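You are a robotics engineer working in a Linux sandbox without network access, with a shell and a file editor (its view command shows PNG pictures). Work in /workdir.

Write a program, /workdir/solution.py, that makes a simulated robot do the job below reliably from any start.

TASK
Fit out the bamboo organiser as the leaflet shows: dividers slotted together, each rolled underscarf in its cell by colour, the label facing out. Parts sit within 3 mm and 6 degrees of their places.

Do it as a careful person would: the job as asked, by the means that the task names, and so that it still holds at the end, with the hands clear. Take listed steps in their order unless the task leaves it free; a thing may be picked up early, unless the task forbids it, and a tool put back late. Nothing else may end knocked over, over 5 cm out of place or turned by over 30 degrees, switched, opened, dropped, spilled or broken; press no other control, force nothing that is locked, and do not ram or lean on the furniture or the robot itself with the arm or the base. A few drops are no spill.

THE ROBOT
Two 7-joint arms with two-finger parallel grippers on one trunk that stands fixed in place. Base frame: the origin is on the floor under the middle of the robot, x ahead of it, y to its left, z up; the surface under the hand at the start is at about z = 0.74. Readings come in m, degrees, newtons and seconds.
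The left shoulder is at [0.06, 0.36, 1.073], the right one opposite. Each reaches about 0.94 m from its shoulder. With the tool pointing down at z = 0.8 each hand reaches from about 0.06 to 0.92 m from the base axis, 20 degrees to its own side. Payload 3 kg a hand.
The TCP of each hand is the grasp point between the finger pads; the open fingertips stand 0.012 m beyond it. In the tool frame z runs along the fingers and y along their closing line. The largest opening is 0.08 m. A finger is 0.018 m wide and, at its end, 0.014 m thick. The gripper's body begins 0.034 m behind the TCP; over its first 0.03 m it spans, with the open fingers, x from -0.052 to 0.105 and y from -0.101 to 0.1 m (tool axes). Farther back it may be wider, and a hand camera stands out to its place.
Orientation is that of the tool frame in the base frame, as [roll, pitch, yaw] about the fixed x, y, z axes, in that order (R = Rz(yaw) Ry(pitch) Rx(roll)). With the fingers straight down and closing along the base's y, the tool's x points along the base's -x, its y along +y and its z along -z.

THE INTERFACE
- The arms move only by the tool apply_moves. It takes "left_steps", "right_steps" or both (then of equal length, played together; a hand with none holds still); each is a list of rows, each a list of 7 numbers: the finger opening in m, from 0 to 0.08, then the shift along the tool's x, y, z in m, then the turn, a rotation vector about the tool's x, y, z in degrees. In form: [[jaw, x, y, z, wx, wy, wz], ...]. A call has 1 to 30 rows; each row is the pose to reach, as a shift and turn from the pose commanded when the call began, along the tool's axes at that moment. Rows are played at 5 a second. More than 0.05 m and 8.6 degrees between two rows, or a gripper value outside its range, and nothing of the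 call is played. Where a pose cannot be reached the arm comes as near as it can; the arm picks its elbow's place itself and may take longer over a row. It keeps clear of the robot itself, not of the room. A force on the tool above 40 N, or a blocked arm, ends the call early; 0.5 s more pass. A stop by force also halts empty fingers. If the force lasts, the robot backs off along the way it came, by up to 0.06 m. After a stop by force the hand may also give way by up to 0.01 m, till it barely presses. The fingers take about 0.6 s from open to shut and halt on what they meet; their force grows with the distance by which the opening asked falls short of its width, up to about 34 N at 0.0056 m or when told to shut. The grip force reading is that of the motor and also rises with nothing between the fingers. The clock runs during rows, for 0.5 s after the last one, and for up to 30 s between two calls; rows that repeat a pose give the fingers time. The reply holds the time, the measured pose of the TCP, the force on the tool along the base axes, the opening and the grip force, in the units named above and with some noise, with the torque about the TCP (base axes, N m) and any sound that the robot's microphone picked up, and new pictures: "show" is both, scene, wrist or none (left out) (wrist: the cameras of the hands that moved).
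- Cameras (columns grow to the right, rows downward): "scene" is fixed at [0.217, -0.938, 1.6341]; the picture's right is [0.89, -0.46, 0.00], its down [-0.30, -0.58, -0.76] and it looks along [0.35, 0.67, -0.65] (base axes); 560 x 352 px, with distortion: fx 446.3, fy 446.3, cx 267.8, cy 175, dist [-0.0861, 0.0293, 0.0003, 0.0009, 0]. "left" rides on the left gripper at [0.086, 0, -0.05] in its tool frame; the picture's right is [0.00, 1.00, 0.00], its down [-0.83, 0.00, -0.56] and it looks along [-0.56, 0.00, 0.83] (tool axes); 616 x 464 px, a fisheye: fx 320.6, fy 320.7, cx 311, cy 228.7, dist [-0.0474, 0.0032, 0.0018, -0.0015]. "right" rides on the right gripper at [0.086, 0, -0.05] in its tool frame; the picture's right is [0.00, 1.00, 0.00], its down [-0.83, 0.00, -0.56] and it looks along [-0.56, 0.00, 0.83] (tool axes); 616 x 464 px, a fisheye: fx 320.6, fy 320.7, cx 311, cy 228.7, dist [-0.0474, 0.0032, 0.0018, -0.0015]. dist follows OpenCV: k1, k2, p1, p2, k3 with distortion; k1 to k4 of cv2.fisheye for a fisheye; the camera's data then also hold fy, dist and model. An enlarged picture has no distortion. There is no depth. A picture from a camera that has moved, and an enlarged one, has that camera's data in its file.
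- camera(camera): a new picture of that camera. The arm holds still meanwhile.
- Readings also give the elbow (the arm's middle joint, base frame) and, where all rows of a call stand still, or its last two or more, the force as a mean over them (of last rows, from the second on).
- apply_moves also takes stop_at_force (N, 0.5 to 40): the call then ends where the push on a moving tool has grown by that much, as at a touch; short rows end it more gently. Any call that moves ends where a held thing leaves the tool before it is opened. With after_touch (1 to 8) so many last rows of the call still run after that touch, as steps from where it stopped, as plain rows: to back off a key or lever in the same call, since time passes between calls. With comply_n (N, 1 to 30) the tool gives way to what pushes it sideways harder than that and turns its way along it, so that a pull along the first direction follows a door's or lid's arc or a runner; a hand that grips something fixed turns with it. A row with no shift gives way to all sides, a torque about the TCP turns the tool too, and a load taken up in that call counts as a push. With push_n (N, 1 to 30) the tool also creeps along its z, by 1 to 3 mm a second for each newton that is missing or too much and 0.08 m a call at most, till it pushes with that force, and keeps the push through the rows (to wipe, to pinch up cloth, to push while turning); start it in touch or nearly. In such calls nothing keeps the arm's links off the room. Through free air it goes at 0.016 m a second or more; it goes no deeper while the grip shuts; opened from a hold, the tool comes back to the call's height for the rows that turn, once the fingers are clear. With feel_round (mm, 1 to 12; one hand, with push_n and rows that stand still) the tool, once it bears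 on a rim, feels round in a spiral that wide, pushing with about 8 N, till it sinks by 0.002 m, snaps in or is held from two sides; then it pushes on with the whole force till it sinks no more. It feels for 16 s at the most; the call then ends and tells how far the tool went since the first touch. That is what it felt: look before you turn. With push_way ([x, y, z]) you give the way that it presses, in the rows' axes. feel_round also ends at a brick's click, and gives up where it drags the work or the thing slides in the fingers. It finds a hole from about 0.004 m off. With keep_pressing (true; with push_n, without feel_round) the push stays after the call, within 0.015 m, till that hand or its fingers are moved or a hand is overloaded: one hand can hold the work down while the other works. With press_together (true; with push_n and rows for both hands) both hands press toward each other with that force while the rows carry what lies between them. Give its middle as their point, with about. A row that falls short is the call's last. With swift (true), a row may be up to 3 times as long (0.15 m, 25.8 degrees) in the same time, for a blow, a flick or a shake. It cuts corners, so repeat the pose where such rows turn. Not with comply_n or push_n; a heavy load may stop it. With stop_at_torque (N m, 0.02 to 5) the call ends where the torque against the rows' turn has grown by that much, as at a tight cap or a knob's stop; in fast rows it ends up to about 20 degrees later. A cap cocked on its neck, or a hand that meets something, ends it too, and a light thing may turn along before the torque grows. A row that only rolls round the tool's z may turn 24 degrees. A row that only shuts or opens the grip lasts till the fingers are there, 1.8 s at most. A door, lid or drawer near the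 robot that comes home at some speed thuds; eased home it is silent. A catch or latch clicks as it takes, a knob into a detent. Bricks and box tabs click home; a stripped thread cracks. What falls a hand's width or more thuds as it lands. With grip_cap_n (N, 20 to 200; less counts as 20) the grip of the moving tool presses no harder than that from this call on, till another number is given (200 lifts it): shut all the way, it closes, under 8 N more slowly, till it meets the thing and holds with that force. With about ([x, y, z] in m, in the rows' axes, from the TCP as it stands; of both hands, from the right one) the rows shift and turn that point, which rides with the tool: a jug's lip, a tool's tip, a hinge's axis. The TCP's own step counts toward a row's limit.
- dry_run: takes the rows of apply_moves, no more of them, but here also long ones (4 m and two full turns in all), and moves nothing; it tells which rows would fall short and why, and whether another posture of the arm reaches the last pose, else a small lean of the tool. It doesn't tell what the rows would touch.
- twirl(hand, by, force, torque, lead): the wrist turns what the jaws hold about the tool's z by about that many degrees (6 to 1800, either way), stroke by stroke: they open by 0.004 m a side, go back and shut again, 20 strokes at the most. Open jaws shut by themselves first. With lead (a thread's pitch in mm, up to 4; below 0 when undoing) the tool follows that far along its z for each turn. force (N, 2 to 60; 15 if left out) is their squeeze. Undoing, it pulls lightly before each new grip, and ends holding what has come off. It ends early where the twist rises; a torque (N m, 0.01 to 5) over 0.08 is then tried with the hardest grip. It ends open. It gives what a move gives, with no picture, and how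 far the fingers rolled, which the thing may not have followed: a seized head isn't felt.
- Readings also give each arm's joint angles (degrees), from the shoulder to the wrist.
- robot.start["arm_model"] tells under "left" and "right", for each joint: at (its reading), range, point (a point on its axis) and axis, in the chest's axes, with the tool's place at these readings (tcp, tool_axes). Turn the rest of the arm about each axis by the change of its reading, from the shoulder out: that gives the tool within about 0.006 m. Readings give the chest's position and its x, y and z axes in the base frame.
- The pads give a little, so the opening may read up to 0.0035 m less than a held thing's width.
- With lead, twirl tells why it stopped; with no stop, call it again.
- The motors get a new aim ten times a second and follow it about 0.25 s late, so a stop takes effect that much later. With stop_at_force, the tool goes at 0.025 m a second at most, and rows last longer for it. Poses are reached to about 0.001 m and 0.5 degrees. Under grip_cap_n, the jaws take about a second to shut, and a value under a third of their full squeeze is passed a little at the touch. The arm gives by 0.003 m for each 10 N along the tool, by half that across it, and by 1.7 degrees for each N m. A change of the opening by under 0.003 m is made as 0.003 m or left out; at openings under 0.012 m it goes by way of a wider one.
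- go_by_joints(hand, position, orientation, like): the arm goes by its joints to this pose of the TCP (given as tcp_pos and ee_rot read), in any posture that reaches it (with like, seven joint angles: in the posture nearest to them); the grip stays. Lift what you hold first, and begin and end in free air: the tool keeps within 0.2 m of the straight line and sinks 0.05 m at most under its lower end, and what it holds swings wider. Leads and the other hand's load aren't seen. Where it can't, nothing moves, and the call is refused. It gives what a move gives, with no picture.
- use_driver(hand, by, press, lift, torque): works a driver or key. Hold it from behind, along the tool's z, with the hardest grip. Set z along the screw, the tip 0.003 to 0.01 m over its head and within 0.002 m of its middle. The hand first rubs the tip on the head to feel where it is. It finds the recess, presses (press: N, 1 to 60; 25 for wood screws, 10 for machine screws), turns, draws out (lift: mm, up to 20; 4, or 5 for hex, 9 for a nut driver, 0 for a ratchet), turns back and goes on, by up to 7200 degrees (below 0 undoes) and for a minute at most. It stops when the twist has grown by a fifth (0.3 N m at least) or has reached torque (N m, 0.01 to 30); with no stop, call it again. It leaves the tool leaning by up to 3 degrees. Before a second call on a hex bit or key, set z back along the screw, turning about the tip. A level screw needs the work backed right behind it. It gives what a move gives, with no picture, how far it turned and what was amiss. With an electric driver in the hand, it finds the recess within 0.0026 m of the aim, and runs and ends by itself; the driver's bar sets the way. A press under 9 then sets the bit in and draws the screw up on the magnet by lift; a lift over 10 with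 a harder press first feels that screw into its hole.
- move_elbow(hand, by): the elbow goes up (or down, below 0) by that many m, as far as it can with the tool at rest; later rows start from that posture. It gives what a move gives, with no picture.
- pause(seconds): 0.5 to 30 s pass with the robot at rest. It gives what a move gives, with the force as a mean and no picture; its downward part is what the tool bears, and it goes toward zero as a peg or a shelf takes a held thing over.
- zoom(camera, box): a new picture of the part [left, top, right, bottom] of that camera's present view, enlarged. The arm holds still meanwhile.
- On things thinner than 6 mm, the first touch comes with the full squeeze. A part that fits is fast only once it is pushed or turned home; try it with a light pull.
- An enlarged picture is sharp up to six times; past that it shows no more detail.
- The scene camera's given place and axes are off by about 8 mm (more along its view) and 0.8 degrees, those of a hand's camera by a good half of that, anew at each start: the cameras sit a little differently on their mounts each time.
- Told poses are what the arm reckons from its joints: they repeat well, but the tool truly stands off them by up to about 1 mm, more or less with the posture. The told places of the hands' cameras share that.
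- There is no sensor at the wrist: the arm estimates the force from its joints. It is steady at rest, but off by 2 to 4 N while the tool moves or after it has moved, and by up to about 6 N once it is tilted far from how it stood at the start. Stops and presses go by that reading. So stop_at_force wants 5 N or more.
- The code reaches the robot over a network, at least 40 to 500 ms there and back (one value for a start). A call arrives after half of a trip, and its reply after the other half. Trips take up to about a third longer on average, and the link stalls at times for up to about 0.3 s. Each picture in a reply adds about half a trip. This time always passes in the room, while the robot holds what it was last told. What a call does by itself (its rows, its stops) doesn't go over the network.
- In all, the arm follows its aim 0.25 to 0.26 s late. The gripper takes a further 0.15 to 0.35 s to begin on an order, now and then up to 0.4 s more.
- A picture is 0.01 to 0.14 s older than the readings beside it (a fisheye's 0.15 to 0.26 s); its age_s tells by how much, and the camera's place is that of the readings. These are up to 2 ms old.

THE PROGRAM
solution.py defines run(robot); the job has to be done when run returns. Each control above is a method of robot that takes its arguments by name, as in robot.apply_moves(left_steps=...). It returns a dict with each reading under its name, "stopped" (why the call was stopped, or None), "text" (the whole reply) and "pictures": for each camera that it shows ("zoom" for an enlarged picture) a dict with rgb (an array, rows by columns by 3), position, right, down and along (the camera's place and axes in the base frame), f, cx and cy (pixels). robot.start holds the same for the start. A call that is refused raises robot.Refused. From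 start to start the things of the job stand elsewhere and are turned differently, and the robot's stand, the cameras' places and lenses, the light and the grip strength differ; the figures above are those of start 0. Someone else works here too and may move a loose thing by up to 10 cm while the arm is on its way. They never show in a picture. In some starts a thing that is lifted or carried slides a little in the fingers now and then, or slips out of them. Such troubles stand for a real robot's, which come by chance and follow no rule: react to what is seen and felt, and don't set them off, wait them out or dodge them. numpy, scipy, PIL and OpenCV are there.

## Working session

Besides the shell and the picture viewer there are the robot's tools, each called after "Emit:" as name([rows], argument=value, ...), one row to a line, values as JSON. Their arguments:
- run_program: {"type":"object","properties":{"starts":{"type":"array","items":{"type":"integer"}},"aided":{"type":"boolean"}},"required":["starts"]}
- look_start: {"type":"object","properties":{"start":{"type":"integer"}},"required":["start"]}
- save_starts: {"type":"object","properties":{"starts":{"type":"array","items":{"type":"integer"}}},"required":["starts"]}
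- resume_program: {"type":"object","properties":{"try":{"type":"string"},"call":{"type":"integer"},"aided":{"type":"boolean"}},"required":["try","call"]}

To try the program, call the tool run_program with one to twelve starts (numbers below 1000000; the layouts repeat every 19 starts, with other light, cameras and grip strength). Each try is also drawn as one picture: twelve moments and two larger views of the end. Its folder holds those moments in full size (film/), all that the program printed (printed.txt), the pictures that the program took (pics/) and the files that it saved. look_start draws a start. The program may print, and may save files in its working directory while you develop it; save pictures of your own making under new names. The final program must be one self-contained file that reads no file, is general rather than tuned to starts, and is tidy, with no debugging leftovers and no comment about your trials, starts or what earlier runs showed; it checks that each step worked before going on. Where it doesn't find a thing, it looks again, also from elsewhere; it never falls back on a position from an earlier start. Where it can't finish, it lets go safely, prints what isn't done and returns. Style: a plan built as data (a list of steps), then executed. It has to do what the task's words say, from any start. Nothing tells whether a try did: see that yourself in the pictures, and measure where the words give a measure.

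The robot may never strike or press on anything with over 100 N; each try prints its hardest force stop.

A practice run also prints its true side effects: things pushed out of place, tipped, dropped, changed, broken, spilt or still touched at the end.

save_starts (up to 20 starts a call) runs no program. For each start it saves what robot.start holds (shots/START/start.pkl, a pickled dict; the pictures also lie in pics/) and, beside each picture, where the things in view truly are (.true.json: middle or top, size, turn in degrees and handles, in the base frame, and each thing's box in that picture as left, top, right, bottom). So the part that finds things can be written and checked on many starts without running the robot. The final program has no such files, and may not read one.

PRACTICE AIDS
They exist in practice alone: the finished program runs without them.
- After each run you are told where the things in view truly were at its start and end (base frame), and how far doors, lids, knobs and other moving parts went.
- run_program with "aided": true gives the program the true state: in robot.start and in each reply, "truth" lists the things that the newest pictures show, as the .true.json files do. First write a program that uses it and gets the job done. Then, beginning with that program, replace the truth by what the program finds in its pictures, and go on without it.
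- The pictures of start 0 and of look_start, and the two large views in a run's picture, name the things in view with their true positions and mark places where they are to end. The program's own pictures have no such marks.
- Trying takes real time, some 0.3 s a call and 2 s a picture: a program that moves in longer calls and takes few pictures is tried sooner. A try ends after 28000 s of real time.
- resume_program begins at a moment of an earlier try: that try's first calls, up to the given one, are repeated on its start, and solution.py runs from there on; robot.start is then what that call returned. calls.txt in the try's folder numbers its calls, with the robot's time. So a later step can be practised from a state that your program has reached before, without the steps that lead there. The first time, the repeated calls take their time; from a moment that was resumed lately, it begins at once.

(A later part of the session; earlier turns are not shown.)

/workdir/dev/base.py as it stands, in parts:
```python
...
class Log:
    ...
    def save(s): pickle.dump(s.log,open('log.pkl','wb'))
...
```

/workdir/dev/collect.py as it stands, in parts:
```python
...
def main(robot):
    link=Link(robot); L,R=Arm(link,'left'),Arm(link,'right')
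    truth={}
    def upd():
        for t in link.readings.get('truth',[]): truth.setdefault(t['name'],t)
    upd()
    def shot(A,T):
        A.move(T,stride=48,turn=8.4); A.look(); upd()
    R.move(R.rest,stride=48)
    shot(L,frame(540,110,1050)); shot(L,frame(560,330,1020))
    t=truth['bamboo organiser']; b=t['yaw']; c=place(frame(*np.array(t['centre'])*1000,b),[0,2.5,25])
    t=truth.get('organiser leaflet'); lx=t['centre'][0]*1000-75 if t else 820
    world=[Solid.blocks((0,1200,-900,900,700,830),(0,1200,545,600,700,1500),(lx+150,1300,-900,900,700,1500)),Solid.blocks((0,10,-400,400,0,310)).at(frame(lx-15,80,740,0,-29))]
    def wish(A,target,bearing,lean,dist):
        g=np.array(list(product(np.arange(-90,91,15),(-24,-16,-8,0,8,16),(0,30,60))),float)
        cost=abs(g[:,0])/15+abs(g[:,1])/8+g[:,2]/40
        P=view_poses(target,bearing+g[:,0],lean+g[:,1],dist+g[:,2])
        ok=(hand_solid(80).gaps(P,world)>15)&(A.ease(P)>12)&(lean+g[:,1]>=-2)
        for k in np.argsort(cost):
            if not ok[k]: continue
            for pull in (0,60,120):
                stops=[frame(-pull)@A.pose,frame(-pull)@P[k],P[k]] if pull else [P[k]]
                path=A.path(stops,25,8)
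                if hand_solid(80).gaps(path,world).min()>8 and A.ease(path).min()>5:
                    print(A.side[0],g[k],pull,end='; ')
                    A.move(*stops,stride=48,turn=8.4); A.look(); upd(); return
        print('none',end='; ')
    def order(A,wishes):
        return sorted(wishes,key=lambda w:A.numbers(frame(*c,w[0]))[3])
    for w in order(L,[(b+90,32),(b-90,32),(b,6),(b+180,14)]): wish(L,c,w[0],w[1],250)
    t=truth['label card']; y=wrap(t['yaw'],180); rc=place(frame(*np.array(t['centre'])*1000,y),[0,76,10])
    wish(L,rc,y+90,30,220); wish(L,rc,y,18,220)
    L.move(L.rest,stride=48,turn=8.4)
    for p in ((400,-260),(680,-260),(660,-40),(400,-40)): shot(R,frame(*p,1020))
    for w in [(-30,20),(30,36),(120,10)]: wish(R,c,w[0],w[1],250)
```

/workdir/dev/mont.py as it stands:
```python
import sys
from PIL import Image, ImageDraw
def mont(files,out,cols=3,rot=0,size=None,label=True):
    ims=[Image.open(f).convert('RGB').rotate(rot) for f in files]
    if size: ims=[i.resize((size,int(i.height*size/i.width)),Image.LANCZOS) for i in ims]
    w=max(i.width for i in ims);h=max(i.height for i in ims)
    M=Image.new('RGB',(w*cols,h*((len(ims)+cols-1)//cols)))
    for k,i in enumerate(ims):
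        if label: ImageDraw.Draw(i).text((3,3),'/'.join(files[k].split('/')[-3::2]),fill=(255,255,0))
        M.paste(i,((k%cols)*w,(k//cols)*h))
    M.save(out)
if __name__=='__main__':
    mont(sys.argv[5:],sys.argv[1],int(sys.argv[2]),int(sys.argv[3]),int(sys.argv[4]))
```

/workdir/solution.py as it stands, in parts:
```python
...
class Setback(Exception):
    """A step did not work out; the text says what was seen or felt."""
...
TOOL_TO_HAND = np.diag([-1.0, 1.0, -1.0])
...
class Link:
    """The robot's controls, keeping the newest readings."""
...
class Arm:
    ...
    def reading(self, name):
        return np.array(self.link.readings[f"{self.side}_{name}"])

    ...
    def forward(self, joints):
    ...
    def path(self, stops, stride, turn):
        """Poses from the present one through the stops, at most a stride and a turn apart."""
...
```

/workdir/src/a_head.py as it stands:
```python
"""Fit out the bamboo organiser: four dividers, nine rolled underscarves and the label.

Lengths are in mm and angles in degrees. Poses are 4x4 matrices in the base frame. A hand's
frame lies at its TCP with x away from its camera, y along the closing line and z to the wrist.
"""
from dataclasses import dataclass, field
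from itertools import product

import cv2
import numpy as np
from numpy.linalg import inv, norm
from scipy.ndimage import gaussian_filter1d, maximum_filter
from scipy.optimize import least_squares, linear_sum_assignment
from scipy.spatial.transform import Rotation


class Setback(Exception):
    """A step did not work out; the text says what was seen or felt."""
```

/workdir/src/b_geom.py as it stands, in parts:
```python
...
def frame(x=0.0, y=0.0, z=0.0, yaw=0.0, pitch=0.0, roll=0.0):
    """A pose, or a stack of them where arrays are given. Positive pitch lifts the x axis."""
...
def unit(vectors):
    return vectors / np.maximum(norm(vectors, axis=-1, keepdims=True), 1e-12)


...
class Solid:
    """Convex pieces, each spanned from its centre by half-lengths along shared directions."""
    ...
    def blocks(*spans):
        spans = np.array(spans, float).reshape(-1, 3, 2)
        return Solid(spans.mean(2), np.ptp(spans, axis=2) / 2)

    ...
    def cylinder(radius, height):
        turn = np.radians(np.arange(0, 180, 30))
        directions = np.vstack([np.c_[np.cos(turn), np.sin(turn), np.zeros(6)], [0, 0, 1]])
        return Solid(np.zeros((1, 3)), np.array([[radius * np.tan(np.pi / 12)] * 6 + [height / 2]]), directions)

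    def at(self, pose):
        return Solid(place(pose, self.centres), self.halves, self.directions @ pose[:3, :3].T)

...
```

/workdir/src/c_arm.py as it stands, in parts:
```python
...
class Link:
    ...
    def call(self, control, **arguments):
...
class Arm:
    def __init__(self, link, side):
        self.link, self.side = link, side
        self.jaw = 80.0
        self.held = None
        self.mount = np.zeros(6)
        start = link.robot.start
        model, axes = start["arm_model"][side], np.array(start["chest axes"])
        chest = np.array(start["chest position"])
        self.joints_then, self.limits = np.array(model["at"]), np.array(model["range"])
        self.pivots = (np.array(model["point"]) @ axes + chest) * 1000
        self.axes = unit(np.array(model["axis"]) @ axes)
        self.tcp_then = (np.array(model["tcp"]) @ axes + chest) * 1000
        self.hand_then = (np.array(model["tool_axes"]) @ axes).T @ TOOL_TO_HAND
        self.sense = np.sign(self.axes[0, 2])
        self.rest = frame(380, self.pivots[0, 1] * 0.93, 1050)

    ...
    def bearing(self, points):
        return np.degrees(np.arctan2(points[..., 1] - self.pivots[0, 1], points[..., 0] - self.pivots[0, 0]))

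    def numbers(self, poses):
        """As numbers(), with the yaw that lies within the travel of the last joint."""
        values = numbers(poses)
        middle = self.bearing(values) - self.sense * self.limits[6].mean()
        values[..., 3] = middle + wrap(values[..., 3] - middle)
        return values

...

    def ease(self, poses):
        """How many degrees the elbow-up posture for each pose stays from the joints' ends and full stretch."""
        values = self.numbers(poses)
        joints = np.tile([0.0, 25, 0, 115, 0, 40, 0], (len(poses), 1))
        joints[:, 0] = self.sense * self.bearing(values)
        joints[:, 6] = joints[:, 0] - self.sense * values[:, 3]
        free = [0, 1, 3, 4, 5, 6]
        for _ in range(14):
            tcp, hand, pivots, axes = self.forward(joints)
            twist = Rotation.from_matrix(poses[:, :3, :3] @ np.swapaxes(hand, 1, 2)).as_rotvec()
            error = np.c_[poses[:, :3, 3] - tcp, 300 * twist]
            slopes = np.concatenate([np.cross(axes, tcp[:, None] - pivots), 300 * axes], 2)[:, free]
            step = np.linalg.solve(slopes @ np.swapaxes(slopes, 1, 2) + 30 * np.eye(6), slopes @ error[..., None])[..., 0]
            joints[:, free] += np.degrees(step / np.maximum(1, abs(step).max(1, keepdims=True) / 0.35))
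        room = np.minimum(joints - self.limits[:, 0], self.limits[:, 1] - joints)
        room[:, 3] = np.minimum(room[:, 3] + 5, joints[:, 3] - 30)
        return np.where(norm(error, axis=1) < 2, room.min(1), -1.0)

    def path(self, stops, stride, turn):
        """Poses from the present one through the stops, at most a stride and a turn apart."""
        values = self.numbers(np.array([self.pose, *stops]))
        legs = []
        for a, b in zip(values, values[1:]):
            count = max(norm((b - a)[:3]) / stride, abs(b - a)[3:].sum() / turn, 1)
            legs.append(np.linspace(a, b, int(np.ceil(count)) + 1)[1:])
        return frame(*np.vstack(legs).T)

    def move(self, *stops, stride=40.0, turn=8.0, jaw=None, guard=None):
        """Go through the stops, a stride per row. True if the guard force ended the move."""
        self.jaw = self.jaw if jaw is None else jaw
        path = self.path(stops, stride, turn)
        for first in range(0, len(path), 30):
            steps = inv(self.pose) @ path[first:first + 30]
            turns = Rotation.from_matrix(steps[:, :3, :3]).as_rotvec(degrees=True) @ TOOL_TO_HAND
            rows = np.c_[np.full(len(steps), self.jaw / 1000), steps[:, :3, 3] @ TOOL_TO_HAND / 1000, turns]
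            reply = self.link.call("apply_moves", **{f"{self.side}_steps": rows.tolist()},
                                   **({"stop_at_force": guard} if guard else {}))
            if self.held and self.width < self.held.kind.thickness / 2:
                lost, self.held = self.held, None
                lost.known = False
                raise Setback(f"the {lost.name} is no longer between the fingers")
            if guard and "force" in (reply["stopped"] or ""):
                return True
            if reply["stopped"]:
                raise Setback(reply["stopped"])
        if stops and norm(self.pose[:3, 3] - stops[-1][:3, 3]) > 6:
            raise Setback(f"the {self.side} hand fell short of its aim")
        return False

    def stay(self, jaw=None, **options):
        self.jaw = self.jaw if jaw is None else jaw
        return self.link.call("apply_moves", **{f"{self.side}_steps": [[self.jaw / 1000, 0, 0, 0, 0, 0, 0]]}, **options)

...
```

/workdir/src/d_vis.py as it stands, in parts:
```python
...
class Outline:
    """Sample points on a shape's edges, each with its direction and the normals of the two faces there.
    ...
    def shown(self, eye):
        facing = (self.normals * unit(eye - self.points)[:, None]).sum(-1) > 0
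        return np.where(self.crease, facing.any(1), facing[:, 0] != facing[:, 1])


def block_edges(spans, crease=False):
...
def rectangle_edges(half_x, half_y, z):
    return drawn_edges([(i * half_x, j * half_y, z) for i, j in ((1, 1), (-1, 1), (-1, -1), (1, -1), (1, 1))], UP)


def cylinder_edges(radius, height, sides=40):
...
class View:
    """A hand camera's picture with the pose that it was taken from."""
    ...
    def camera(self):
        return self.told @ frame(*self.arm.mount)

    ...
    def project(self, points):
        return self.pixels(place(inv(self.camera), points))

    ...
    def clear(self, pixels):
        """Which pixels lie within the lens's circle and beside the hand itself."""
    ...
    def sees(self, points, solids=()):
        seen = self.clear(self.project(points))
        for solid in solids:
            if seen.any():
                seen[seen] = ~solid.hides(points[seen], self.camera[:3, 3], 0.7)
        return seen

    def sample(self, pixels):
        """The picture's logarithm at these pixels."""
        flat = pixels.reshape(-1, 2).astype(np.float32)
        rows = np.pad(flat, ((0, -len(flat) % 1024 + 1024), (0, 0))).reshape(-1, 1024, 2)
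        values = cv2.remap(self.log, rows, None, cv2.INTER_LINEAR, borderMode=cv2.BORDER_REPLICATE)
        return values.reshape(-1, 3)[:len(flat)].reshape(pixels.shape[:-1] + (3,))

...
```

```bash
cd /workdir && cat > dev/showlog.py <<'E'
import pickle,sys,numpy as np
np.set_printoptions(precision=4,suppress=True,linewidth=220)
L=pickle.load(open(sys.argv[1]+'/log.pkl','rb')); a=int(sys.argv[2]); b=int(sys.argv[3]) if len(sys.argv)>3 else len(L)
for i in list(range(len(L)))[a:b]:
    n,kw,r=L[i][:3]
    for s in ('left','right'):
        if s+'_steps' in kw or kw.get('hand')==s:
            rows=kw.get(s+'_steps') or [[0]*7]
            e=r[s+'_ee_rot']
            print(i,s[0],len(rows),'t',r['clock'],(np.array(r[s+'_tcp_pos'])*1000).round(1),e,'J',np.round(r[s+'_joint angles']).astype(int),'elb',np.round(r[s+'_elbow'],2),'F',r[s+'_force'],'w',round(r[s+'_width']*1000,1),'G' if 'stop_at_force' in kw else '','PIC' if r.get('pictures') else '',(r['stopped'] or '')[:70],[ (k[:30],r[k]) for k in r if 'reach' in k or 'sound' in k or 'heard' in k] or '')
E
python3 dev/showlog.py runs/009_start38 -6; python3 dev/mont.py /tmp/m.png 2 0 560 runs/009_start38/film/{10,11}*
```

```text
13 l 1 t 29.1 [628.6  34.1 968. ] [180.0, 10.4, -122.0] J [ 49  26 -19 101  -3  55  91] elb [0.22 0.22 1.32] F [0.4, 0.2, -0.3] w 79.9  PIC  
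14 l 7 t 32.3 [569.2 313.8 930.7] [179.9, 7.8, -93.2] J [ 38   7 -32 134  -6  41  99] elb [0.17 0.33 1.38] F [-0.7, 0.5, 0.8] w 79.9    
15 l 1 t 34.0 [568.3 314.2 930.8] [179.9, 7.8, -93.2] J [ 38   7 -32 134  -6  41  99] elb [0.17 0.33 1.38] F [-1.2, 0.8, 1.1] w 79.9  PIC  
16 l 13 t 37.6 [584.4 331.4 931.6] [180.0, -4.1, 177.3] J [ 25  10 -22 128   5  47  -3] elb [0.19 0.33 1.37] F [-0.6, 1.0, -0.8] w 79.9    
17 l 1 t 38.6 [584.8 331.5 931.4] [180.0, -4.0, 177.3] J [ 25  10 -22 128   5  47  -3] elb [0.19 0.33 1.37] F [-0.2, 1.3, -1.5] w 79.9  PIC  
18 l 5 t 41.8 [ 402.1  332.5 1031.6] [179.5, -0.6, 179.0] J [ 21 -35 -16 157 -11  58  13] elb [-0.04  0.42  1.38] F [-1.0, 1.2, 0.2] w 79.9   stopped in row 5 (left hand): the arm was blocked; the commanded pose  
```

View /tmp/m.png

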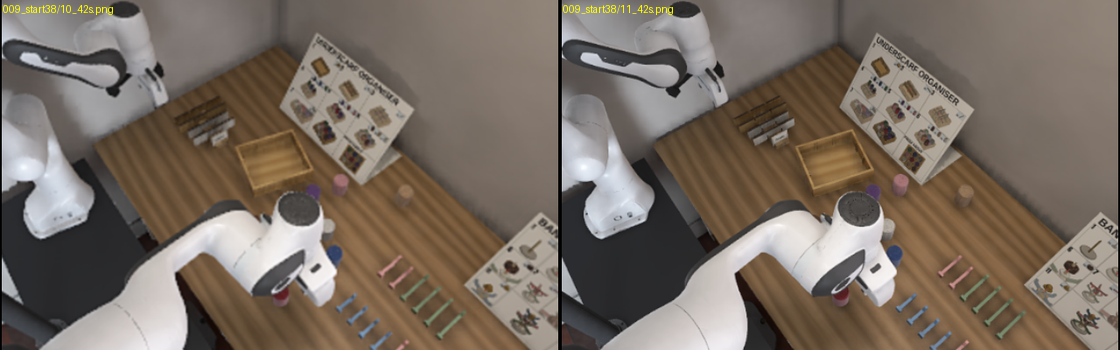

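```bash
cd /workdir && cat > dev/ana2.py <<'E'
import sys,pickle,numpy as np,glob
sys.path.insert(0,'/workdir')
from solution import *
np.set_printoptions(precision=0,suppress=True,linewidth=200)
class Rb: pass
for f in ['runs/009_start38','runs/009_start42']:
    L=pickle.load(open(f+'/log.pkl','rb'))
    rb=Rb(); rb.start=L[0][2]; link=Link(rb); A={s:Arm(link,s) for s in('left','right')}
    for n,kw,r in L[1:]:
        for s in A:
            rows=kw.get(s+'_steps')
            if rows and len(rows)>1:
                a=A[s]; q=a.reading('joint angles')[None].astype(float); T0=a.pose
                for row in rows:
                    S=np.eye(4); S[:3,3]=np.array(row[1:4])@TOOL_TO_HAND*1000; S[:3,:3]=Rotation.from_rotvec(np.array(row[4:])@TOOL_TO_HAND,degrees=True).as_matrix()
                    T=T0@S
                    for _ in range(6):
                        tcp,hand,piv,ax=a.forward(q)
                        e=np.r_[T[:3,3]-tcp[0],300*Rotation.from_matrix(T[:3,:3]@hand[0].T).as_rotvec()]
                        J=np.concatenate([np.cross(ax,tcp[:,None]-piv),300*ax],2)[0].T
                        q=q+np.degrees(np.linalg.pinv(J)@e)*(0.5 if _<3 else 1)
                print(s[0],len(rows),a.reading('joint angles'),'pred',q[0],'got',np.array(r[s+'_joint angles']),a.forward(q)[2][0,3,1].round(),r[s+'_elbow'][1])
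        link.readings=r
E
python3 dev/ana2.py
```

```text
r 4 [ 14. -12.   7. 139.   2.  52.  19.] pred [  7. -41.  -3. 159.  -2.  62.   6.] got [  7. -41.  -3. 159.  -2.  62.   6.] -383.0 -0.3818
l 5 [  4.   5.   3. 112.  -0.  63.   7.] pred [ 15.   0.  13. 122.  -0.  58.  28.] got [ 15.   0.  13. 122.  -0.  58.  28.] 322.0 0.322
l 5 [ 14.   0.  13. 122.  -0.  58.  28.] pred [  3.  -4.   0. 132.   0.  53.   3.] got [  3.  -4.   0. 132.   0.  53.   3.] 356.0 0.3568
l 26 [  3.  -4.   0. 132.   0.  53.   4.] pred [   7.   14.   20.  123.  -15.   29. -159.] got [   6.   14.   21.  123.  -16.   29. -158.] 313.0 0.314
l 14 [   6.   14.   21.  123.  -15.   29. -158.] pred [ 11.  24.  12. 102.   7.  54. -90.] got [ 10.  24.  12. 102.   6.  54. -90.] 307.0 0.3081
l 13 [ 10.  24.  12. 102.   6.  54. -90.] pred [29. 32. -4. 86.  3. 70.  7.] got [30. 32. -5. 86.  4. 70.  7.] 250.0 0.2479
l 12 [30. 32. -5. 86.  4. 70.  6.] pred [ 50.  26. -20. 101.  -2.  55.  90.] got [ 49.  26. -20. 101.  -3.  55.  91.] 220.0 0.2211
l 7 [ 49.  26. -19. 101.  -3.  55.  91.] pred [ 40.   7. -33. 134.  -6.  41.  99.] got [ 38.   7. -32. 134.  -6.  41.  99.] 325.0 0.3258
l 13 [ 38.   7. -32. 134.  -6.  41.  99.] pred [ 27.  10. -24. 128.   6.  47.  -4.] got [ 25.  10. -22. 128.   5.  47.  -3.] 331.0 0.3331
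l 5 [ 25.  10. -22. 128.   5.  47.  -3.] pred [ 21. -42. -16. 159. -12.  63.  15.] got [ 21. -35. -16. 157. -11.  58.  13.] 436.0 0.4229
r 5 [ 15.  -8.   6. 130.   1.  58.  21.] pred [  9. -41.  -4. 159.  -3.  62.   7.] got [  8. -41.  -4. 159.  -2.  62.   7.] -387.0 -0.386
l 4 [  6. -14.   8. 140.   2.  55.  12.] pred [ 12.   0.  16. 122.  -0.  58.  28.] got [ 12.   0.  16. 122.  -0.  59.  28.] 322.0 0.3208
l 5 [ 12.   0.  16. 122.   0.  58.  28.] pred [  0.  -4.   3. 132.   0.  53.   3.] got [  0.  -4.   3. 132.   0.  53.   3.] 355.0 0.3551
l 21 [  0.  -4.   3. 132.   0.  53.   3.] pred [   4.   46.   21.   67.   -9.   78. -144.] got [   3.   45.   21.   67.  -10.   78. -144.] 314.0 0.315
l 14 [   3.   45.   21.   67.  -10.   78. -144.] pred [ 25.  43.   1.  68. -13.  79. -46.] got [ 25.  43.   2.  69. -14.  79. -46.] 241.0 0.2421
l 14 [ 25.  43.   2.  69. -14.  79. -46.] pred [ 33.  22. -11. 108.  -3.  43.  39.] got [ 32.  22. -10. 108.  -3.  43.  39.] 269.0 0.27
l 12 [ 32.  22. -10. 108.  -3.  43.  39.] pred [ 31.  29. -17.  94.  19.  57.  95.] got [ 32.  30. -19.  94.  20.  58.  94.] 265.0 0.2621
l 5 [ 32.  30. -19.  94.  20.  58.  94.] pred [ 31.  14. -28. 125.  -2.  39.  73.] got [ 30.  14. -27. 126.  -2.  39.  73.] 317.0 0.3182
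l 13 [ 30.  14. -27. 125.  -2.  39.  73.] pred [ 13.  18. -13. 116.   3.  50. -23.] got [ 12.  18. -12. 116.   3.  50. -23.] 337.0 0.339
l 7 [ 12.  18. -12. 116.   3.  50. -23.] pred [ 12. -41.  -7. 159.  -5.  62.   9.] got [ 13. -42.  -8. 159.  -6.  62.  10.] 400.0 0.404
r 2 [  8. -41.  -4. 159.  -3.  62.   7.] pred [ 13. -31.   3. 157.   2.  54.  15.] got [ 13. -31.   3. 157.   2.  54.  15.] -377.0 -0.3772
r 6 [ 13. -31.   3. 157.   2.  54.  15.] pred [  9.  16.  -0. 105.   0.  59.   9.] got [  9.  17.   0. 104.  -0.  60.   9.] -333.0 -0.333
r 5 [  9.  16.   0. 104.  -0.  59.   9.] pred [23. 26.  6. 91. -3. 64. 30.] got [23. 26.  6. 90. -3. 64. 30.] -269.0 -0.2699
r 6 [23. 26.  6. 91. -3. 64. 30.] pred [ 30. -10.  13. 138.   3.  52.  41.] got [ 29. -10.  14. 138.   3.  52.  41.] -333.0 -0.3321
r 8 [ 29. -10.  14. 138.   3.  52.  41.] pred [ 37.  59.   6.  42. -11.  77.  73.] got [ 37.  59.   6.  42. -12.  78.  73.] -163.0 -0.1629
r 9 [ 37.  59.   6.  42. -12.  78.  73.] pred [ 23.  38.  18.  84. -18.  46.  18.] got [ 24.  38.  18.  84. -18.  46.  18.] -235.0 -0.2341
r 18 [ 24.  38.  18.  84. -18.  46.  18.] pred [ 28.  58.  29.  49. -37.  76. -98.] got [ 28.  58.  28.  50. -36.  75. -98.] -182.0 -0.183
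```

```bash
cd /workdir && sed -i 's/\bplace(/transform(/g' src/*.py dev/collect.py && python3 - <<'E'
s=open('/workdir/src/c_arm.py').read()
a=s.index("    def ease(self, poses):"); b=s.index("    def path(self, stops")
s=s[:a]+'''    def solve(self, poses, joints, free, rounds):
        """Joints for the poses by least motion of the free ones, and the room that they have left."""
        joints = joints.copy()
        for _ in range(rounds):
            tcp, hand, pivots, axes = self.forward(joints)
            twist = Rotation.from_matrix(poses[:, :3, :3] @ np.swapaxes(hand, 1, 2)).as_rotvec()
            error = np.c_[poses[:, :3, 3] - tcp, 300 * twist]
            slopes = np.concatenate([np.cross(axes, tcp[:, None] - pivots), 300 * axes], 2)[:, free]
            step = (slopes @ np.linalg.solve(np.swapaxes(slopes, 1, 2) @ slopes + 30 * np.eye(6), error[..., None]))[..., 0]
            joints[:, free] += np.degrees(step / np.maximum(1, abs(step).max(1, keepdims=True) / 0.35))
        room = np.minimum(joints - self.limits[:, 0], self.limits[:, 1] - joints)
        room[:, 3] = np.minimum(room[:, 3] + 5, joints[:, 3] - 30)
        fine = (norm(error, axis=1) < 3) & (pivots[:, 3, 1] < self.elbow_limit)
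        return joints, np.where(fine, room.min(1), -1.0)

    def posture(self, poses):
        """The joints that reach each pose with the elbow up, and their room in degrees."""
        values = self.numbers(poses)
        joints = np.tile([0.0, 25, 0, 115, 0, 40, 0], (len(poses), 1))
        joints[:, 0] = self.sense * self.bearing(values)
        joints[:, 6] = joints[:, 0] - self.sense * values[:, 3]
        return self.solve(poses, joints, [0, 1, 3, 4, 5, 6], 14)

    def rows_in_hand(self, path):
        """How many poses of the path the arm follows before its drifting elbow has to be set up again."""
        joints = self.reading("joint angles")[None]
        for count, pose in enumerate(path):
            joints, room = self.solve(pose[None], joints, list(range(7)), 4)
            if room[0] < 3 or abs(joints[0, 2]) > 35:
                return count
        return len(path)

    def set_elbow_up(self):
        self.link.call("go_by_joints", hand=self.side, position=self.reading("tcp_pos").tolist(),
                       orientation=self.reading("ee_rot").tolist(), like=self.posture(self.pose[None])[0][0].tolist())

'''+s[b:]
a=s.index("    def move(self, *stops"); b=s.index("    def stay(self")
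s=s[:a]+'''    def play(self, path, guard=None):
        """One call of rows. True if the guard force ended it."""
        steps = inv(self.pose) @ path
        turns = Rotation.from_matrix(steps[:, :3, :3]).as_rotvec(degrees=True) @ TOOL_TO_HAND
        rows = np.c_[np.full(len(path), self.jaw / 1000), steps[:, :3, 3] @ TOOL_TO_HAND / 1000, turns]
        stopped = self.link.call("apply_moves", **{f"{self.side}_steps": rows.tolist()},
                                 **({"stop_at_force": guard} if guard else {}))["stopped"]
        if self.held and self.width < self.held.kind.thickness / 2:
            lost, self.held = self.held, None
            lost.known = False
            raise Setback(f"the {lost.name} is no longer between the fingers")
        if stopped and not (guard and "force" in stopped):
            raise Setback(stopped)
        if not stopped and norm(self.pose[:3, 3] - path[-1, :3, 3]) > 8:
            raise Setback(f"the {self.side} hand fell short of its aim")
        return bool(stopped)

    def move(self, *stops, stride=20.0, turn=5.0, guard=None):
        """Go straight through the stops. True if the guard force ended the move."""
        path = self.path(stops, stride, turn)
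        return any(self.play(path[first:first + 30], guard) for first in range(0, len(path), 30))

    def sweep(self, *stops):
        """A long move through free air, which keeps the elbow from swinging out."""
        path = self.path(stops, *((25.0, 6.0) if self.held else (42.0, 7.8)))
        while len(path):
            count = self.rows_in_hand(path[:30])
            if count < len(path[:30]) and abs(self.reading("joint angles")[2]) > 6:
                self.set_elbow_up()
                count = self.rows_in_hand(path[:30])
            if not count:
                raise Setback(f"the {self.side} arm has no room to go on")
            self.play(path[:count])
            path = path[count:]

'''+s[b:]
s=s.replace("        self.mount = np.zeros(6)\n","        self.mount = np.zeros(6)\n        self.elbow_limit = 390.0\n")
open('/workdir/src/c_arm.py','w').write(s)
s=open('/workdir/dev/collect.py').read()
s=s.replace("A.move(T,stride=48,turn=8.4)","A.sweep(T)").replace("R.move(R.rest,stride=48)","R.sweep(R.rest)").replace("A.move(*stops,stride=48,turn=8.4)","A.sweep(*stops)").replace("L.move(L.rest,stride=48,turn=8.4)","L.sweep(L.rest)")
s=s.replace("A.ease(P)","A.posture(P)[1]").replace("A.ease(path)","A.posture(path)[1]").replace("print(A.side[0],g[k],pull,end='; ')","")
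s=s.replace("    t=truth['label card']","    L.elbow_limit=400\n    t=truth['label card']")
open('/workdir/dev/collect.py','w').write(s)
E
cat src/[a-d]_*.py dev/collect.py > solution.py && python3 -c "import solution"
```

```text
(no output)
```

Emit:
run_program(starts=[38,39,40], aided=true)

```text
start 38: the program ran to its end; ended at 68 s after 33 calls; force stops 0; side effects: none; picture: runs/010_start38/film.png
truly, at the start (base frame, m): bamboo organiser middle [0.65, 0.07, 0.765], turned 163.0 degrees; long divider middle [0.574, 0.408, 0.765], turned -3.0 degrees; short divider middle [0.57, 0.332, 0.765], turned -3.0 degrees; long divider middle [0.572, 0.37, 0.765], turned -3.0 degrees; short divider middle [0.568, 0.294, 0.765], turned -3.0 degrees; label card middle [0.566, 0.256, 0.768], turned -3.0 degrees; rolled underscarf middle [0.617, -0.222, 0.774], turned 69.0 degrees; rolled underscarf middle [0.884, -0.284, 0.774], turned -144.0 degrees; rolled underscarf middle [0.457, -0.083, 0.774], turned -155.0 degrees; rolled underscarf middle [0.754, -0.133, 0.774], turned -22.0 degrees; rolled underscarf middle [0.39, -0.292, 0.774], turned 158.0 degrees; rolled underscarf middle [0.663, -0.108, 0.774], turned -28.0 degrees; rolled underscarf middle [0.427, -0.163, 0.774], turned -180.0 degrees; rolled underscarf middle [0.577, -0.298, 0.774], turned 164.0 degrees; rolled underscarf middle [0.574, -0.147, 0.774], turned 79.0 degrees; divider rack middle [0.57, 0.332, 0.748], turned -93.0 degrees
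truly, at the end (base frame, m): bamboo organiser middle [0.65, 0.07, 0.765], turned 163.0 degrees; long divider middle [0.574, 0.408, 0.765], turned -3.0 degrees; short divider middle [0.57, 0.332, 0.765], turned -3.0 degrees; long divider middle [0.572, 0.37, 0.765], turned -3.0 degrees; short divider middle [0.568, 0.294, 0.765], turned -3.0 degrees; label card middle [0.566, 0.256, 0.768], turned -3.0 degrees; rolled underscarf middle [0.617, -0.222, 0.774], turned 69.0 degrees; rolled underscarf middle [0.884, -0.284, 0.774], turned -144.0 degrees; rolled underscarf middle [0.457, -0.083, 0.774], turned -155.0 degrees; rolled underscarf middle [0.754, -0.133, 0.774], turned -22.0 degrees; rolled underscarf middle [0.39, -0.292, 0.774], turned 158.0 degrees; rolled underscarf middle [0.663, -0.108, 0.774], turned -28.0 degrees; rolled underscarf middle [0.427, -0.163, 0.774], turned -180.0 degrees; rolled underscarf middle [0.577, -0.298, 0.774], turned 164.0 degrees; rolled underscarf middle [0.574, -0.147, 0.774], turned 79.0 degrees; organiser leaflet middle [0.919, 0.045, 0.873], turned -90.0 degrees

start 39: the program ran to its end; ended at 62 s after 33 calls; force stops 0; side effects: none; picture: runs/010_start39/film.png
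truly, at the start (base frame, m): bamboo organiser middle [0.572, 0.045, 0.765], turned -8.0 degrees; long divider middle [0.586, 0.351, 0.765], turned 28.0 degrees; short divider middle [0.621, 0.284, 0.765], turned 28.0 degrees; long divider middle [0.604, 0.318, 0.765], turned 28.0 degrees; short divider middle [0.639, 0.25, 0.765], turned 28.0 degrees; label card middle [0.657, 0.217, 0.768], turned 28.0 degrees; rolled underscarf middle [0.659, -0.215, 0.774], turned 97.0 degrees; rolled underscarf middle [0.757, -0.242, 0.774], turned 52.0 degrees; rolled underscarf middle [0.466, -0.113, 0.774], turned -78.0 degrees; rolled underscarf middle [0.737, 0.069, 0.774], turned 160.0 degrees; rolled underscarf middle [0.559, -0.34, 0.774], turned 2.0 degrees; rolled underscarf middle [0.751, -0.126, 0.774], turned 52.0 degrees; rolled underscarf middle [0.501, -0.192, 0.774], turned 7.0 degrees; rolled underscarf middle [0.708, -0.326, 0.774], turned 59.0 degrees; rolled underscarf middle [0.883, -0.183, 0.774], turned 112.0 degrees; divider rack middle [0.621, 0.284, 0.748], turned -62.0 degrees
truly, at the end (base frame, m): bamboo organiser middle [0.572, 0.045, 0.765], turned -8.0 degrees; long divider middle [0.586, 0.351, 0.765], turned 28.0 degrees; short divider middle [0.621, 0.284, 0.765], turned 28.0 degrees; long divider middle [0.604, 0.318, 0.765], turned 28.0 degrees; short divider middle [0.639, 0.25, 0.765], turned 28.0 degrees; label card middle [0.657, 0.217, 0.768], turned 28.0 degrees; rolled underscarf middle [0.659, -0.215, 0.774], turned 97.0 degrees; rolled underscarf middle [0.757, -0.242, 0.774], turned 52.0 degrees; rolled underscarf middle [0.466, -0.113, 0.774], turned -78.0 degrees; rolled underscarf middle [0.737, 0.069, 0.774], turned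 160.0 degrees; rolled underscarf middle [0.559, -0.34, 0.774], turned 2.0 degrees; rolled underscarf middle [0.751, -0.126, 0.774], turned 52.0 degrees; rolled underscarf middle [0.501, -0.192, 0.774], turned 7.0 degrees; rolled underscarf middle [0.708, -0.326, 0.774], turned 59.0 degrees; rolled underscarf middle [0.883, -0.183, 0.774], turned 112.0 degrees; divider rack middle [0.621, 0.284, 0.748], turned -62.0 degrees

start 40: the program ran to its end; ended at 74 s after 33 calls; force stops 0; side effects: none; picture: runs/010_start40/film.png
truly, at the start (base frame, m): bamboo organiser middle [0.71, 0.11, 0.765], turned -41.0 degrees; long divider middle [0.724, 0.464, 0.765], turned -8.0 degrees; short divider middle [0.713, 0.388, 0.765], turned -8.0 degrees; long divider middle [0.719, 0.426, 0.765], turned -8.0 degrees; short divider middle [0.708, 0.351, 0.765], turned -8.0 degrees; label card middle [0.703, 0.313, 0.768], turned -8.0 degrees; rolled underscarf middle [0.709, -0.186, 0.774], turned 77.0 degrees; rolled underscarf middle [0.846, -0.275, 0.774], turned 139.0 degrees; rolled underscarf middle [0.509, 0.012, 0.774], turned -163.0 degrees; rolled underscarf middle [0.79, -0.085, 0.774], turned -116.0 degrees; rolled underscarf middle [0.594, -0.228, 0.774], turned 140.0 degrees; rolled underscarf middle [0.662, -0.111, 0.774], turned 64.0 degrees; rolled underscarf middle [0.468, -0.086, 0.774], turned 60.0 degrees; rolled underscarf middle [0.683, -0.284, 0.774], turned -69.0 degrees; rolled underscarf middle [0.81, -0.179, 0.774], turned 82.0 degrees; divider rack middle [0.713, 0.388, 0.748], turned -98.0 degrees
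truly, at the end (base frame, m): bamboo organiser middle [0.71, 0.11, 0.765], turned -41.0 degrees; long divider middle [0.724, 0.464, 0.765], turned -8.0 degrees; short divider middle [0.713, 0.388, 0.765], turned -8.0 degrees; long divider middle [0.719, 0.426, 0.765], turned -8.0 degrees; short divider middle [0.708, 0.351, 0.765], turned -8.0 degrees; label card middle [0.703, 0.313, 0.768], turned -8.0 degrees; rolled underscarf middle [0.709, -0.186, 0.774], turned 77.0 degrees; rolled underscarf middle [0.846, -0.275, 0.774], turned 139.0 degrees; rolled underscarf middle [0.509, 0.012, 0.774], turned -163.0 degrees; rolled underscarf middle [0.79, -0.085, 0.774], turned -116.0 degrees; rolled underscarf middle [0.594, -0.228, 0.774], turned 140.0 degrees; rolled underscarf middle [0.662, -0.111, 0.774], turned 64.0 degrees; rolled underscarf middle [0.468, -0.086, 0.774], turned 60.0 degrees; rolled underscarf middle [0.683, -0.284, 0.774], turned -69.0 degrees; rolled underscarf middle [0.81, -0.179, 0.774], turned 82.0 degrees; divider rack middle [0.713, 0.388, 0.748], turned -98.0 degrees
```

```bash
cd /workdir && cat >> src/d_vis.py <<'E'
def saturate(strength):
    return strength / (strength + 0.07)


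@dataclass
class Fit:
    shift: np.ndarray
    support: float
    count: int
    error: np.ndarray


def fit(views, outline, relative, spread, solids=(), search=True):
    """Find the shift for which the outline lies on the edges in the pictures.

    relative(shift, view) is the outline's pose in the view's camera frame, and spread is how far
    each number of the shift may be expected to be off. Support is the share of the edges found.
    """
    spread = np.asarray(spread, float)
    free = np.flatnonzero(spread)
    shift = np.zeros(len(spread))

    def measure(reach=None):
        parts = []
        for view in views:
            pose = relative(shift, view)
            chosen = outline.shown(inv(pose)[:3, 3])
            chosen[chosen] = view.sees(transform(view.camera @ pose, outline.points[chosen]), solids)
            points = outline.points[chosen]
            pixels = view.pixels(transform(pose, points))
            ways = unit(view.pixels(transform(pose, points + 0.2 * outline.ways[chosen])) - pixels)
            normals = ways[:, ::-1] * [-1, 1]
            slopes = [((view.pixels(transform(relative(shift + 0.01 * nudge, view), points)) - pixels) * normals).sum(1)
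                      for nudge in np.diag(spread)[free]]
            parts.append((view, pixels, normals, 100 * np.transpose(slopes)))
        slopes = np.vstack([part[3] for part in parts])
        if len(slopes) < 6:
            return slopes, None
        reach = reach or int(np.clip(2.5 * np.percentile(norm(slopes, axis=1), 80), 4, 45))
        return slopes, np.vstack([view.profiles(pixels, normals, reach) for view, pixels, normals, _ in parts])

    for width in (1.0, 0.25) if search else ():
        slopes, profiles = measure(None if width == 1 else 8)
        if profiles is not None:
            shift[free] += best_shift(saturate(profiles), slopes * width) * width * spread[free]
    for _ in range(3):
        slopes, profiles = measure(4)
        if profiles is None:
            return Fit(shift, 0.0, 0, spread)
        offsets, strengths = nearest_peaks(profiles)
        step, prior = np.zeros(len(free)), shift[free] / spread[free]
        for scale in (1.0, 0.6, 0.4, 0.4):
            weights = saturate(strengths) ** 2 / (1 + ((offsets - slopes @ step) / scale) ** 2) ** 2
            information = slopes.T @ (weights[:, None] * slopes) + np.eye(len(free))
            step = np.linalg.solve(information, slopes.T @ (weights * offsets) - prior)
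        shift[free] += step * spread[free]
    found = (abs(offsets - slopes @ step) < 0.9) * np.clip(strengths / 0.06 - 0.3, 0, 1)
    error = spread.copy()
    error[free] *= np.sqrt(np.diag(inv(information)))
    return Fit(shift, float(found.mean()), len(found), error)


def best_shift(profiles, slopes):
    """Search ever more narrowly for the shift that puts the most edge strength under the samples."""
    random = np.random.default_rng(0)
    keep = random.permutation(len(slopes))[:400]
    profiles, slopes = profiles[keep], slopes[keep]
    middle, size = profiles.shape[1] // 2, slopes.shape[1]
    typical = np.median(norm(slopes, axis=1))
    trials = np.vstack([np.zeros(size), 1.2 * random.standard_normal((2500, size))])
    for width in (0.3, 0.15, 0.08, 0.04, 0.02):
        smooth = gaussian_filter1d(profiles, max(0.5, width * typical), axis=1)
        smooth -= gaussian_filter1d(profiles, 6 + 2 * width * typical, axis=1)
        smooth[:, [0, -1]] = 0
        columns = np.rint(middle + 2 * trials @ slopes.T).astype(int).clip(0, 2 * middle)
        scores = smooth[np.arange(len(slopes)), columns].mean(1) * (1 - 0.01 * (trials ** 2).sum(1))
        best = trials[np.argsort(-scores)[:40]]
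        trials = np.vstack([best, np.repeat(best, 30, 0) + 0.7 * width * random.standard_normal((1200, size))])
    return best[0]


def nearest_peaks(profiles):
    """For each profile, the offset in pixels and the strength of the edge that lies nearest its middle."""
    offsets = (np.arange(profiles.shape[1]) - profiles.shape[1] // 2)[1:-1] / 2
    left, here, right = profiles[:, :-2], profiles[:, 1:-1], profiles[:, 2:]
    peaks = here * ((here > left) & (here >= right))
    rows, best = np.arange(len(here)), np.argmax(saturate(peaks) * np.exp(-offsets ** 2 / 5), 1)
    fine = (left - right)[rows, best] / np.minimum((left + right - 2 * here)[rows, best], -1e-9)
    return offsets[best] + fine.clip(-1, 1) / 4, peaks[rows, best]


def locate(views, outline, pose, spread, solids=(), search=True):
    """Fit an outline's pose near a guess; the spread is for x, y, z, yaw, pitch and roll in its own frame."""
    result = fit(views, outline, lambda shift, view: inv(view.camera) @ pose @ frame(*shift), spread, solids, search)
    return pose @ frame(*result.shift), result


class Level:
    """The pictures laid onto a level plane, where the edges that lie at its height agree."""

    STEP = 2.0

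    def __init__(self, views, height, area):
        self.height, self.corner = height, np.array([area[0], area[2]], float)
        grid = np.moveaxis(np.mgrid[area[0]:area[1]:self.STEP, area[2]:area[3]:self.STEP], 0, -1)
        self.points = np.dstack([grid, np.full(grid.shape[:2], height)])
        edges, weight, colour = 0, 0, 0
        for view in views:
            pixels = view.project(self.points)
            picture = view.sample(pixels)
            steep = unit(view.camera[:3, 3] - self.points)[..., 2]
            seen = view.clear(pixels) * np.clip(4 * steep - 1.4, 0, 1)
            slope = cv2.Sobel(picture, cv2.CV_32F, 0, 1) + 1j * cv2.Sobel(picture, cv2.CV_32F, 1, 0)
            doubled = (slope ** 2).sum(-1) / 16
            edges = edges + seen * np.exp(1j * np.angle(doubled)) * saturate(np.sqrt(abs(doubled))) ** 2
            weight, colour = weight + seen, colour + seen[..., None] * picture
        self.edges, self.seen = edges / (weight + 0.5), weight > 0.1
        self.colour = colour / np.maximum(weight, 1e-6)[..., None]

    def find(self, outline, yaws, count=1, apart=30.0):
        """The best places for an outline's level edges at this height, as (score, x, y, yaw)."""
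        top = abs(outline.points[:, 2] - outline.points[:, 2].max()) < 3
        top &= abs(outline.ways[:, 2]) < 0.1
        shape = [cv2.getOptimalDFTSize(n + 64) for n in self.edges.shape]
        smooth = gaussian_filter1d(gaussian_filter1d(self.edges, 0.7, axis=0), 0.7, axis=1)
        spectrum = fft2(smooth.astype(np.complex64), shape)
        scores = []
        for yaw in yaws:
            turn = frame(yaw=yaw)
            cells = np.rint(transform(turn, outline.points[top])[:, :2] / self.STEP).astype(int)
            ways = transform(turn, outline.ways[top])
            stencil = np.zeros(shape, np.complex64)
            np.add.at(stencil, tuple((cells % shape).T), -(ways[:, 0] + 1j * ways[:, 1]) ** 2 / top.sum())
            scores.append(ifft2(spectrum * np.conj(fft2(stencil))).real[:self.edges.shape[0], :self.edges.shape[1]])
        best, turn = np.max(scores, 0), np.argmax(scores, 0)
        peaks = np.argwhere((best == maximum_filter(best, int(2 * apart / self.STEP) + 1)) & (best > 0.02))
        return sorted(((float(best[i, j]), *self.points[i, j, :2], yaws[turn[i, j]]) for i, j in peaks), reverse=True)[:count]


E
sed -i 's/^from scipy.ndimage import/from scipy.fft import fft2, ifft2\nfrom scipy.ndimage import/; s/import least_squares, linear_sum/import linear_sum/' src/a_head.py
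cat > src/e_things.py <<'E'
# ---------------------------------------------------------------- the things

@dataclass
class Kind:
    size: tuple
    solid: Solid
    outline: Outline

    @property
    def thickness(self):
        return self.size[1]


def plate_kind(length, thickness, height, strips=()):
    """A flat part; a divider has a dark strip along its top, in pieces between its slots."""
    x, y, z = length / 2, thickness / 2, height / 2
    edges = block_edges((-x, x, -y, y, -z, z - 2 if strips else z))
    if strips:
        edges = [edge for edge in edges if min(edge[0][2], edge[1][2]) < 0]
    for start, end in strips:
        edges += block_edges((start, end, -y, y, z - 2, z))
    return Kind((length, thickness, height), Solid.blocks((-x, x, -y, y, -z, z)), Outline(edges, 3.0))


LONG = plate_kind(187, 4, 40, [(-93.5, -36), (-28, 28), (36, 93.5)])
SHORT = plate_kind(160, 4, 40, [(-80, 80)])
LABEL = plate_kind(60, 1.5, 46)
ROLL = Kind((45, 45, 68), Solid.cylinder(22.5, 68), Outline(cylinder_edges(22.5, 68)))
BOX = Kind((204, 177, 50),
           Solid.blocks((-102, 102, -88.5, 88.5, 0, 8), (-102, 102, -88.5, -80.5, 0, 50), (-102, 102, 80.5, 88.5, 0, 50),
                        (-102, -94, -88.5, 88.5, 0, 50), (94, 102, -88.5, 88.5, 0, 50), (-35, 35, -94, -88, 9, 36)),
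           Outline(rectangle_edges(102, 88.5, 50) + rectangle_edges(94, 80.5, 50)))


E
cat > dev/off.py <<'E'
import sys,pickle,numpy as np,glob,time,types,os
sys.path.insert(0,'/workdir')
src=''.join(open(f).read() for f in sorted(glob.glob('/workdir/src/[a-z]_*.py')))
open('/tmp/sol_dev.py','w').write(src)
sys.path.insert(0,'/tmp')
from sol_dev import *
from PIL import Image,ImageDraw
np.set_printoptions(precision=2,suppress=True,linewidth=200)
class Rb:
    class Refused(Exception): pass
def load(folder):
    L=pickle.load(open(folder+'/log.pkl','rb'))
    rb=Rb(); rb.start=L[0][2]; link=Link(rb); A={s:Arm(link,s) for s in('left','right')}
    V={'left':[],'right':[]}; truth={}
    for i,e in enumerate(L):
        r=e[2]
        if 'left_tcp_pos' in r: link.readings=r
        for t in r.get('truth',[]): truth[(t['name'],tuple(t['centre']))]=t
        for s in A:
            if s in r.get('pictures',{}):
                v=View(r['pictures'][s],A[s]); v.rgb=r['pictures'][s]['rgb']; v.pic=r['pictures'][s]; v.i=i; v.truth=r.get('truth'); V[s].append(v)
    return link,A,V,list(truth.values())
def tpose(t):
    T=frame(*np.array(t['centre'])*1000,t['yaw'])
    return T@frame(0,2.5,-25) if 'bamboo' in t['name'] else T
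def draw(v,items,scale=1,gain=1.0):
    im=Image.fromarray((v.rgb*float(gain)).clip(0,255).astype(np.uint8)).resize((int(616*scale),int(464*scale)),Image.LANCZOS); d=ImageDraw.Draw(im)
    for k,(o,T) in enumerate(items):
        c=o.shown((inv(T)@v.camera)[:3,3]); P=transform(T,o.points[c]); P=P[v.sees(P)]
        for u in (v.project(P)+.5)*scale: d.point(tuple(u),fill=[(0,255,0),(255,0,255),(0,255,255)][k%3])
    return im
def mont(ims,cols=3,out='/tmp/m.png'):
    w=max(i.width for i in ims);h=max(i.height for i in ims)
    M=Image.new('RGB',(w*cols,h*((len(ims)+cols-1)//cols)))
    for k,i in enumerate(ims): M.paste(i,((k%cols)*w,(k//cols)*h))
    M.save(out)
def surveys():
    d={}
    for f in sorted(glob.glob('/workdir/runs/0[01][0-9]_start*')):
        n=int(f.split('start')[1])
        if 38<=n<=56 and int(f.split('/')[-1][:3])<=12: d[n]=f
    return d
E
cat > dev/t1.py <<'E'
from off import *
for n,f in sorted(surveys().items()):
    link,A,V,truth=load(f); L=A['left']; v=V['left']
    tb=tpose([t for t in truth if 'bamboo' in t['name']][0])
    t0=time.time()
    lv=Level(v[:3],790,(380,920,-180,400)); c=lv.find(BOX.outline,np.arange(0,180,2.0),3)
    t1=time.time()
    _,x,y,yaw=c[0]; B=frame(x,y,740,yaw)
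    cal=v[3:7]
    each=[locate([u],BOX.outline,B,(10,10,6,1.5,0,0)) for u in cal]
    print(n,np.array(c)[:,0],numbers(inv(tb)@B)[[0,1,3]],[round(r.support,2) for _,r in each],'%.1f %.1f'%(t1-t0,time.time()-t1))
    # linear start for the mount
    rows=np.vstack([np.c_[np.eye(3),-u.told[:3,:3]] for u in cal]+[np.c_[np.zeros((3,3)),0.05*np.eye(3)]])
    sol=np.linalg.lstsq(rows,np.r_[np.concatenate([T[:3,3] for T,_ in each]),0,0,0],rcond=None)[0]
    B=frame(*sol[:3],yaw+np.median([r.shift[3] for _,r in each])); L.mount[:3]=sol[3:]
    print('   ',sol)
    for sp,se in (((3,3,3,.6,.6,.6,2,2,2,.5),True),((8,8,8,1,1,1,5,5,5,1),False)):
        m0=L.mount.copy()
        r=fit(cal,BOX.outline,lambda s,u:inv(u.told@frame(*(m0+s[:6])))@B@frame(*s[6:]),sp,search=se)
        L.mount=m0+r.shift[:6]; B=B@frame(*r.shift[6:])
        print('   ',L.mount,numbers(inv(tb)@B)[:4],round(r.support,2),r.error,'%.1f'%(time.time()-t1))
    print('   ',[(numbers(inv(B)@T)[:4],round(r.support,2)) for T,r in [locate([u],BOX.outline,B,(2,2,2,1,0,0),search=False) for u in v[:7]]])
    if n==38: mont([draw(u,[(BOX.outline,B)],0.75) for u in v[:9]])
E
cd dev && python3 t1.py
```

```text
38 [0.46 0.17 0.17] [11.32 -5.31 -1.  ] [0.96, 0.97, 0.91, 0.9] 0.4 0.3
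    [647.63  66.76 740.42  -2.4    4.79  -5.22]
    [-1.58  3.36 -5.17 -0.04  0.16 -0.26] [ 1.31  1.32  0.1  -0.09] 0.94 [0.8  0.55 0.26 0.22 0.19 0.09 0.06 0.06 0.31 0.26] 0.5
    [-1.23  3.15 -5.14  0.02  0.25 -0.3 ] [ 1.31  1.31  0.04 -0.18] 0.94 [0.92 0.57 0.27 0.27 0.23 0.1  0.06 0.06 0.32 0.33] 0.6
    [(array([ 0.3 ,  0.73, -0.42,  0.04]), 0.99), (array([-0.31,  0.37, -0.37, -0.04]), 0.95), (array([ 0.  ,  0.91, -0.65,  0.06]), 0.96), (array([-0.07,  0.01, -0.28, -0.06]), 0.96), (array([ 0.01, -0.06,  0.21,  0.05]), 0.97), (array([ 0.01, -0.12,  0.25,  0.02]), 0.91), (array([-0.  , -0.07, -0.26, -0.06]), 0.93)]
39 [0.58 0.21 0.2 ] [   3.54    1.03 -180.  ] [0.96, 0.98, 0.95, 0.9] 0.3 0.3
    [571.15  47.78 740.56   0.88  -3.91  -4.94]
    [ 0.75 -6.04 -4.66 -0.18 -0.08 -0.38] [ -1.18   0.19  -0.01 179.73] 0.96 [0.77 0.54 0.26 0.24 0.19 0.09 0.06 0.06 0.3  0.28] 0.5
    [ 0.3  -6.24 -4.63 -0.42 -0.23 -0.42] [  -1.19    0.19   -0.06 -179.98] 0.96 [0.91 0.55 0.27 0.3  0.24 0.1  0.06 0.06 0.31 0.36] 0.6
    [(array([-1.35, -0.29, -0.4 , -0.04]), 1.0), (array([-0.2 , -0.59,  0.28,  0.  ]), 0.97), (array([-1.7 ,  0.36, -0.03, -0.02]), 0.96), (array([-0.04, -0.13, -0.02,  0.02]), 0.93), (array([-0.05,  0.16, -0.26,  0.02]), 0.98), (array([-0.06, -0.03,  0.38, -0.02]), 0.93), (array([ 0.19, -0.02,  0.47,  0.05]), 0.92)]
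40 [0.42 0.17 0.17] [ -7.15  -3.42 179.  ] [0.97, 0.98, 0.97, 0.91] 0.3 0.3
    [712.03 112.18 739.81   0.59   3.11  -9.31]
    [-1.35  1.35 -9.19  0.06 -0.37 -0.32] [  0.07   0.45  -0.59 179.65] 0.96 [0.74 0.46 0.23 0.21 0.18 0.08 0.05 0.05 0.27 0.25] 0.5
    [-1.86  1.21 -9.14 -0.06 -0.5  -0.34] [  0.07   0.45  -0.66 179.82] 0.97 [0.82 0.46 0.24 0.26 0.21 0.08 0.05 0.05 0.27 0.31] 0.6
    [(array([ 0.24, -0.5 , -0.05,  0.02]), 0.93), (array([0.21, 0.28, 0.02, 0.03]), 0.96), (array([-0.13, -0.56,  0.39,  0.03]), 0.94), (array([-0.04, -0.04, -0.07,  0.01]), 0.99), (array([ 0.02, -0.  ,  0.08, -0.01]), 0.99), (array([-0.03, -0.01,  0.09,  0.  ]), 0.97), (array([ 0.05, -0.  , -0.08,  0.  ]), 0.92)]
42 [0.44 0.18 0.16] [ -2.67  -4.93 180.  ] [0.87, 0.99, 0.8, 0.92] 0.2 0.3
    [709.69 126.49 740.48   2.07   2.13  -4.66]
    [ 3.37 -1.38 -3.7   0.17  0.31 -0.58] [  0.01   0.24  -0.85 179.84] 0.97 [0.78 0.49 0.26 0.22 0.19 0.08 0.06 0.05 0.29 0.26] 0.5
    [ 4.46 -1.78 -3.52  0.54  0.63 -0.65] [ -0.02   0.22  -1.06 179.38] 0.97 [0.87 0.49 0.26 0.26 0.22 0.08 0.06 0.05 0.3  0.31] 0.6
    [(array([-2.37,  2.1 , -0.26, -0.04]), 0.99), (array([-1.98,  0.54,  0.21, -0.02]), 0.98), (array([-1.33,  2.71,  0.02,  0.02]), 0.98), (array([ 0.19,  0.02, -0.15,  0.03]), 0.97), (array([-0.08, -0.01, -0.02,  0.02]), 0.99), (array([-0.  , -0.17,  0.04, -0.04]), 0.95), (array([-0.09,  0.14,  0.21,  0.01]), 0.98)]
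```

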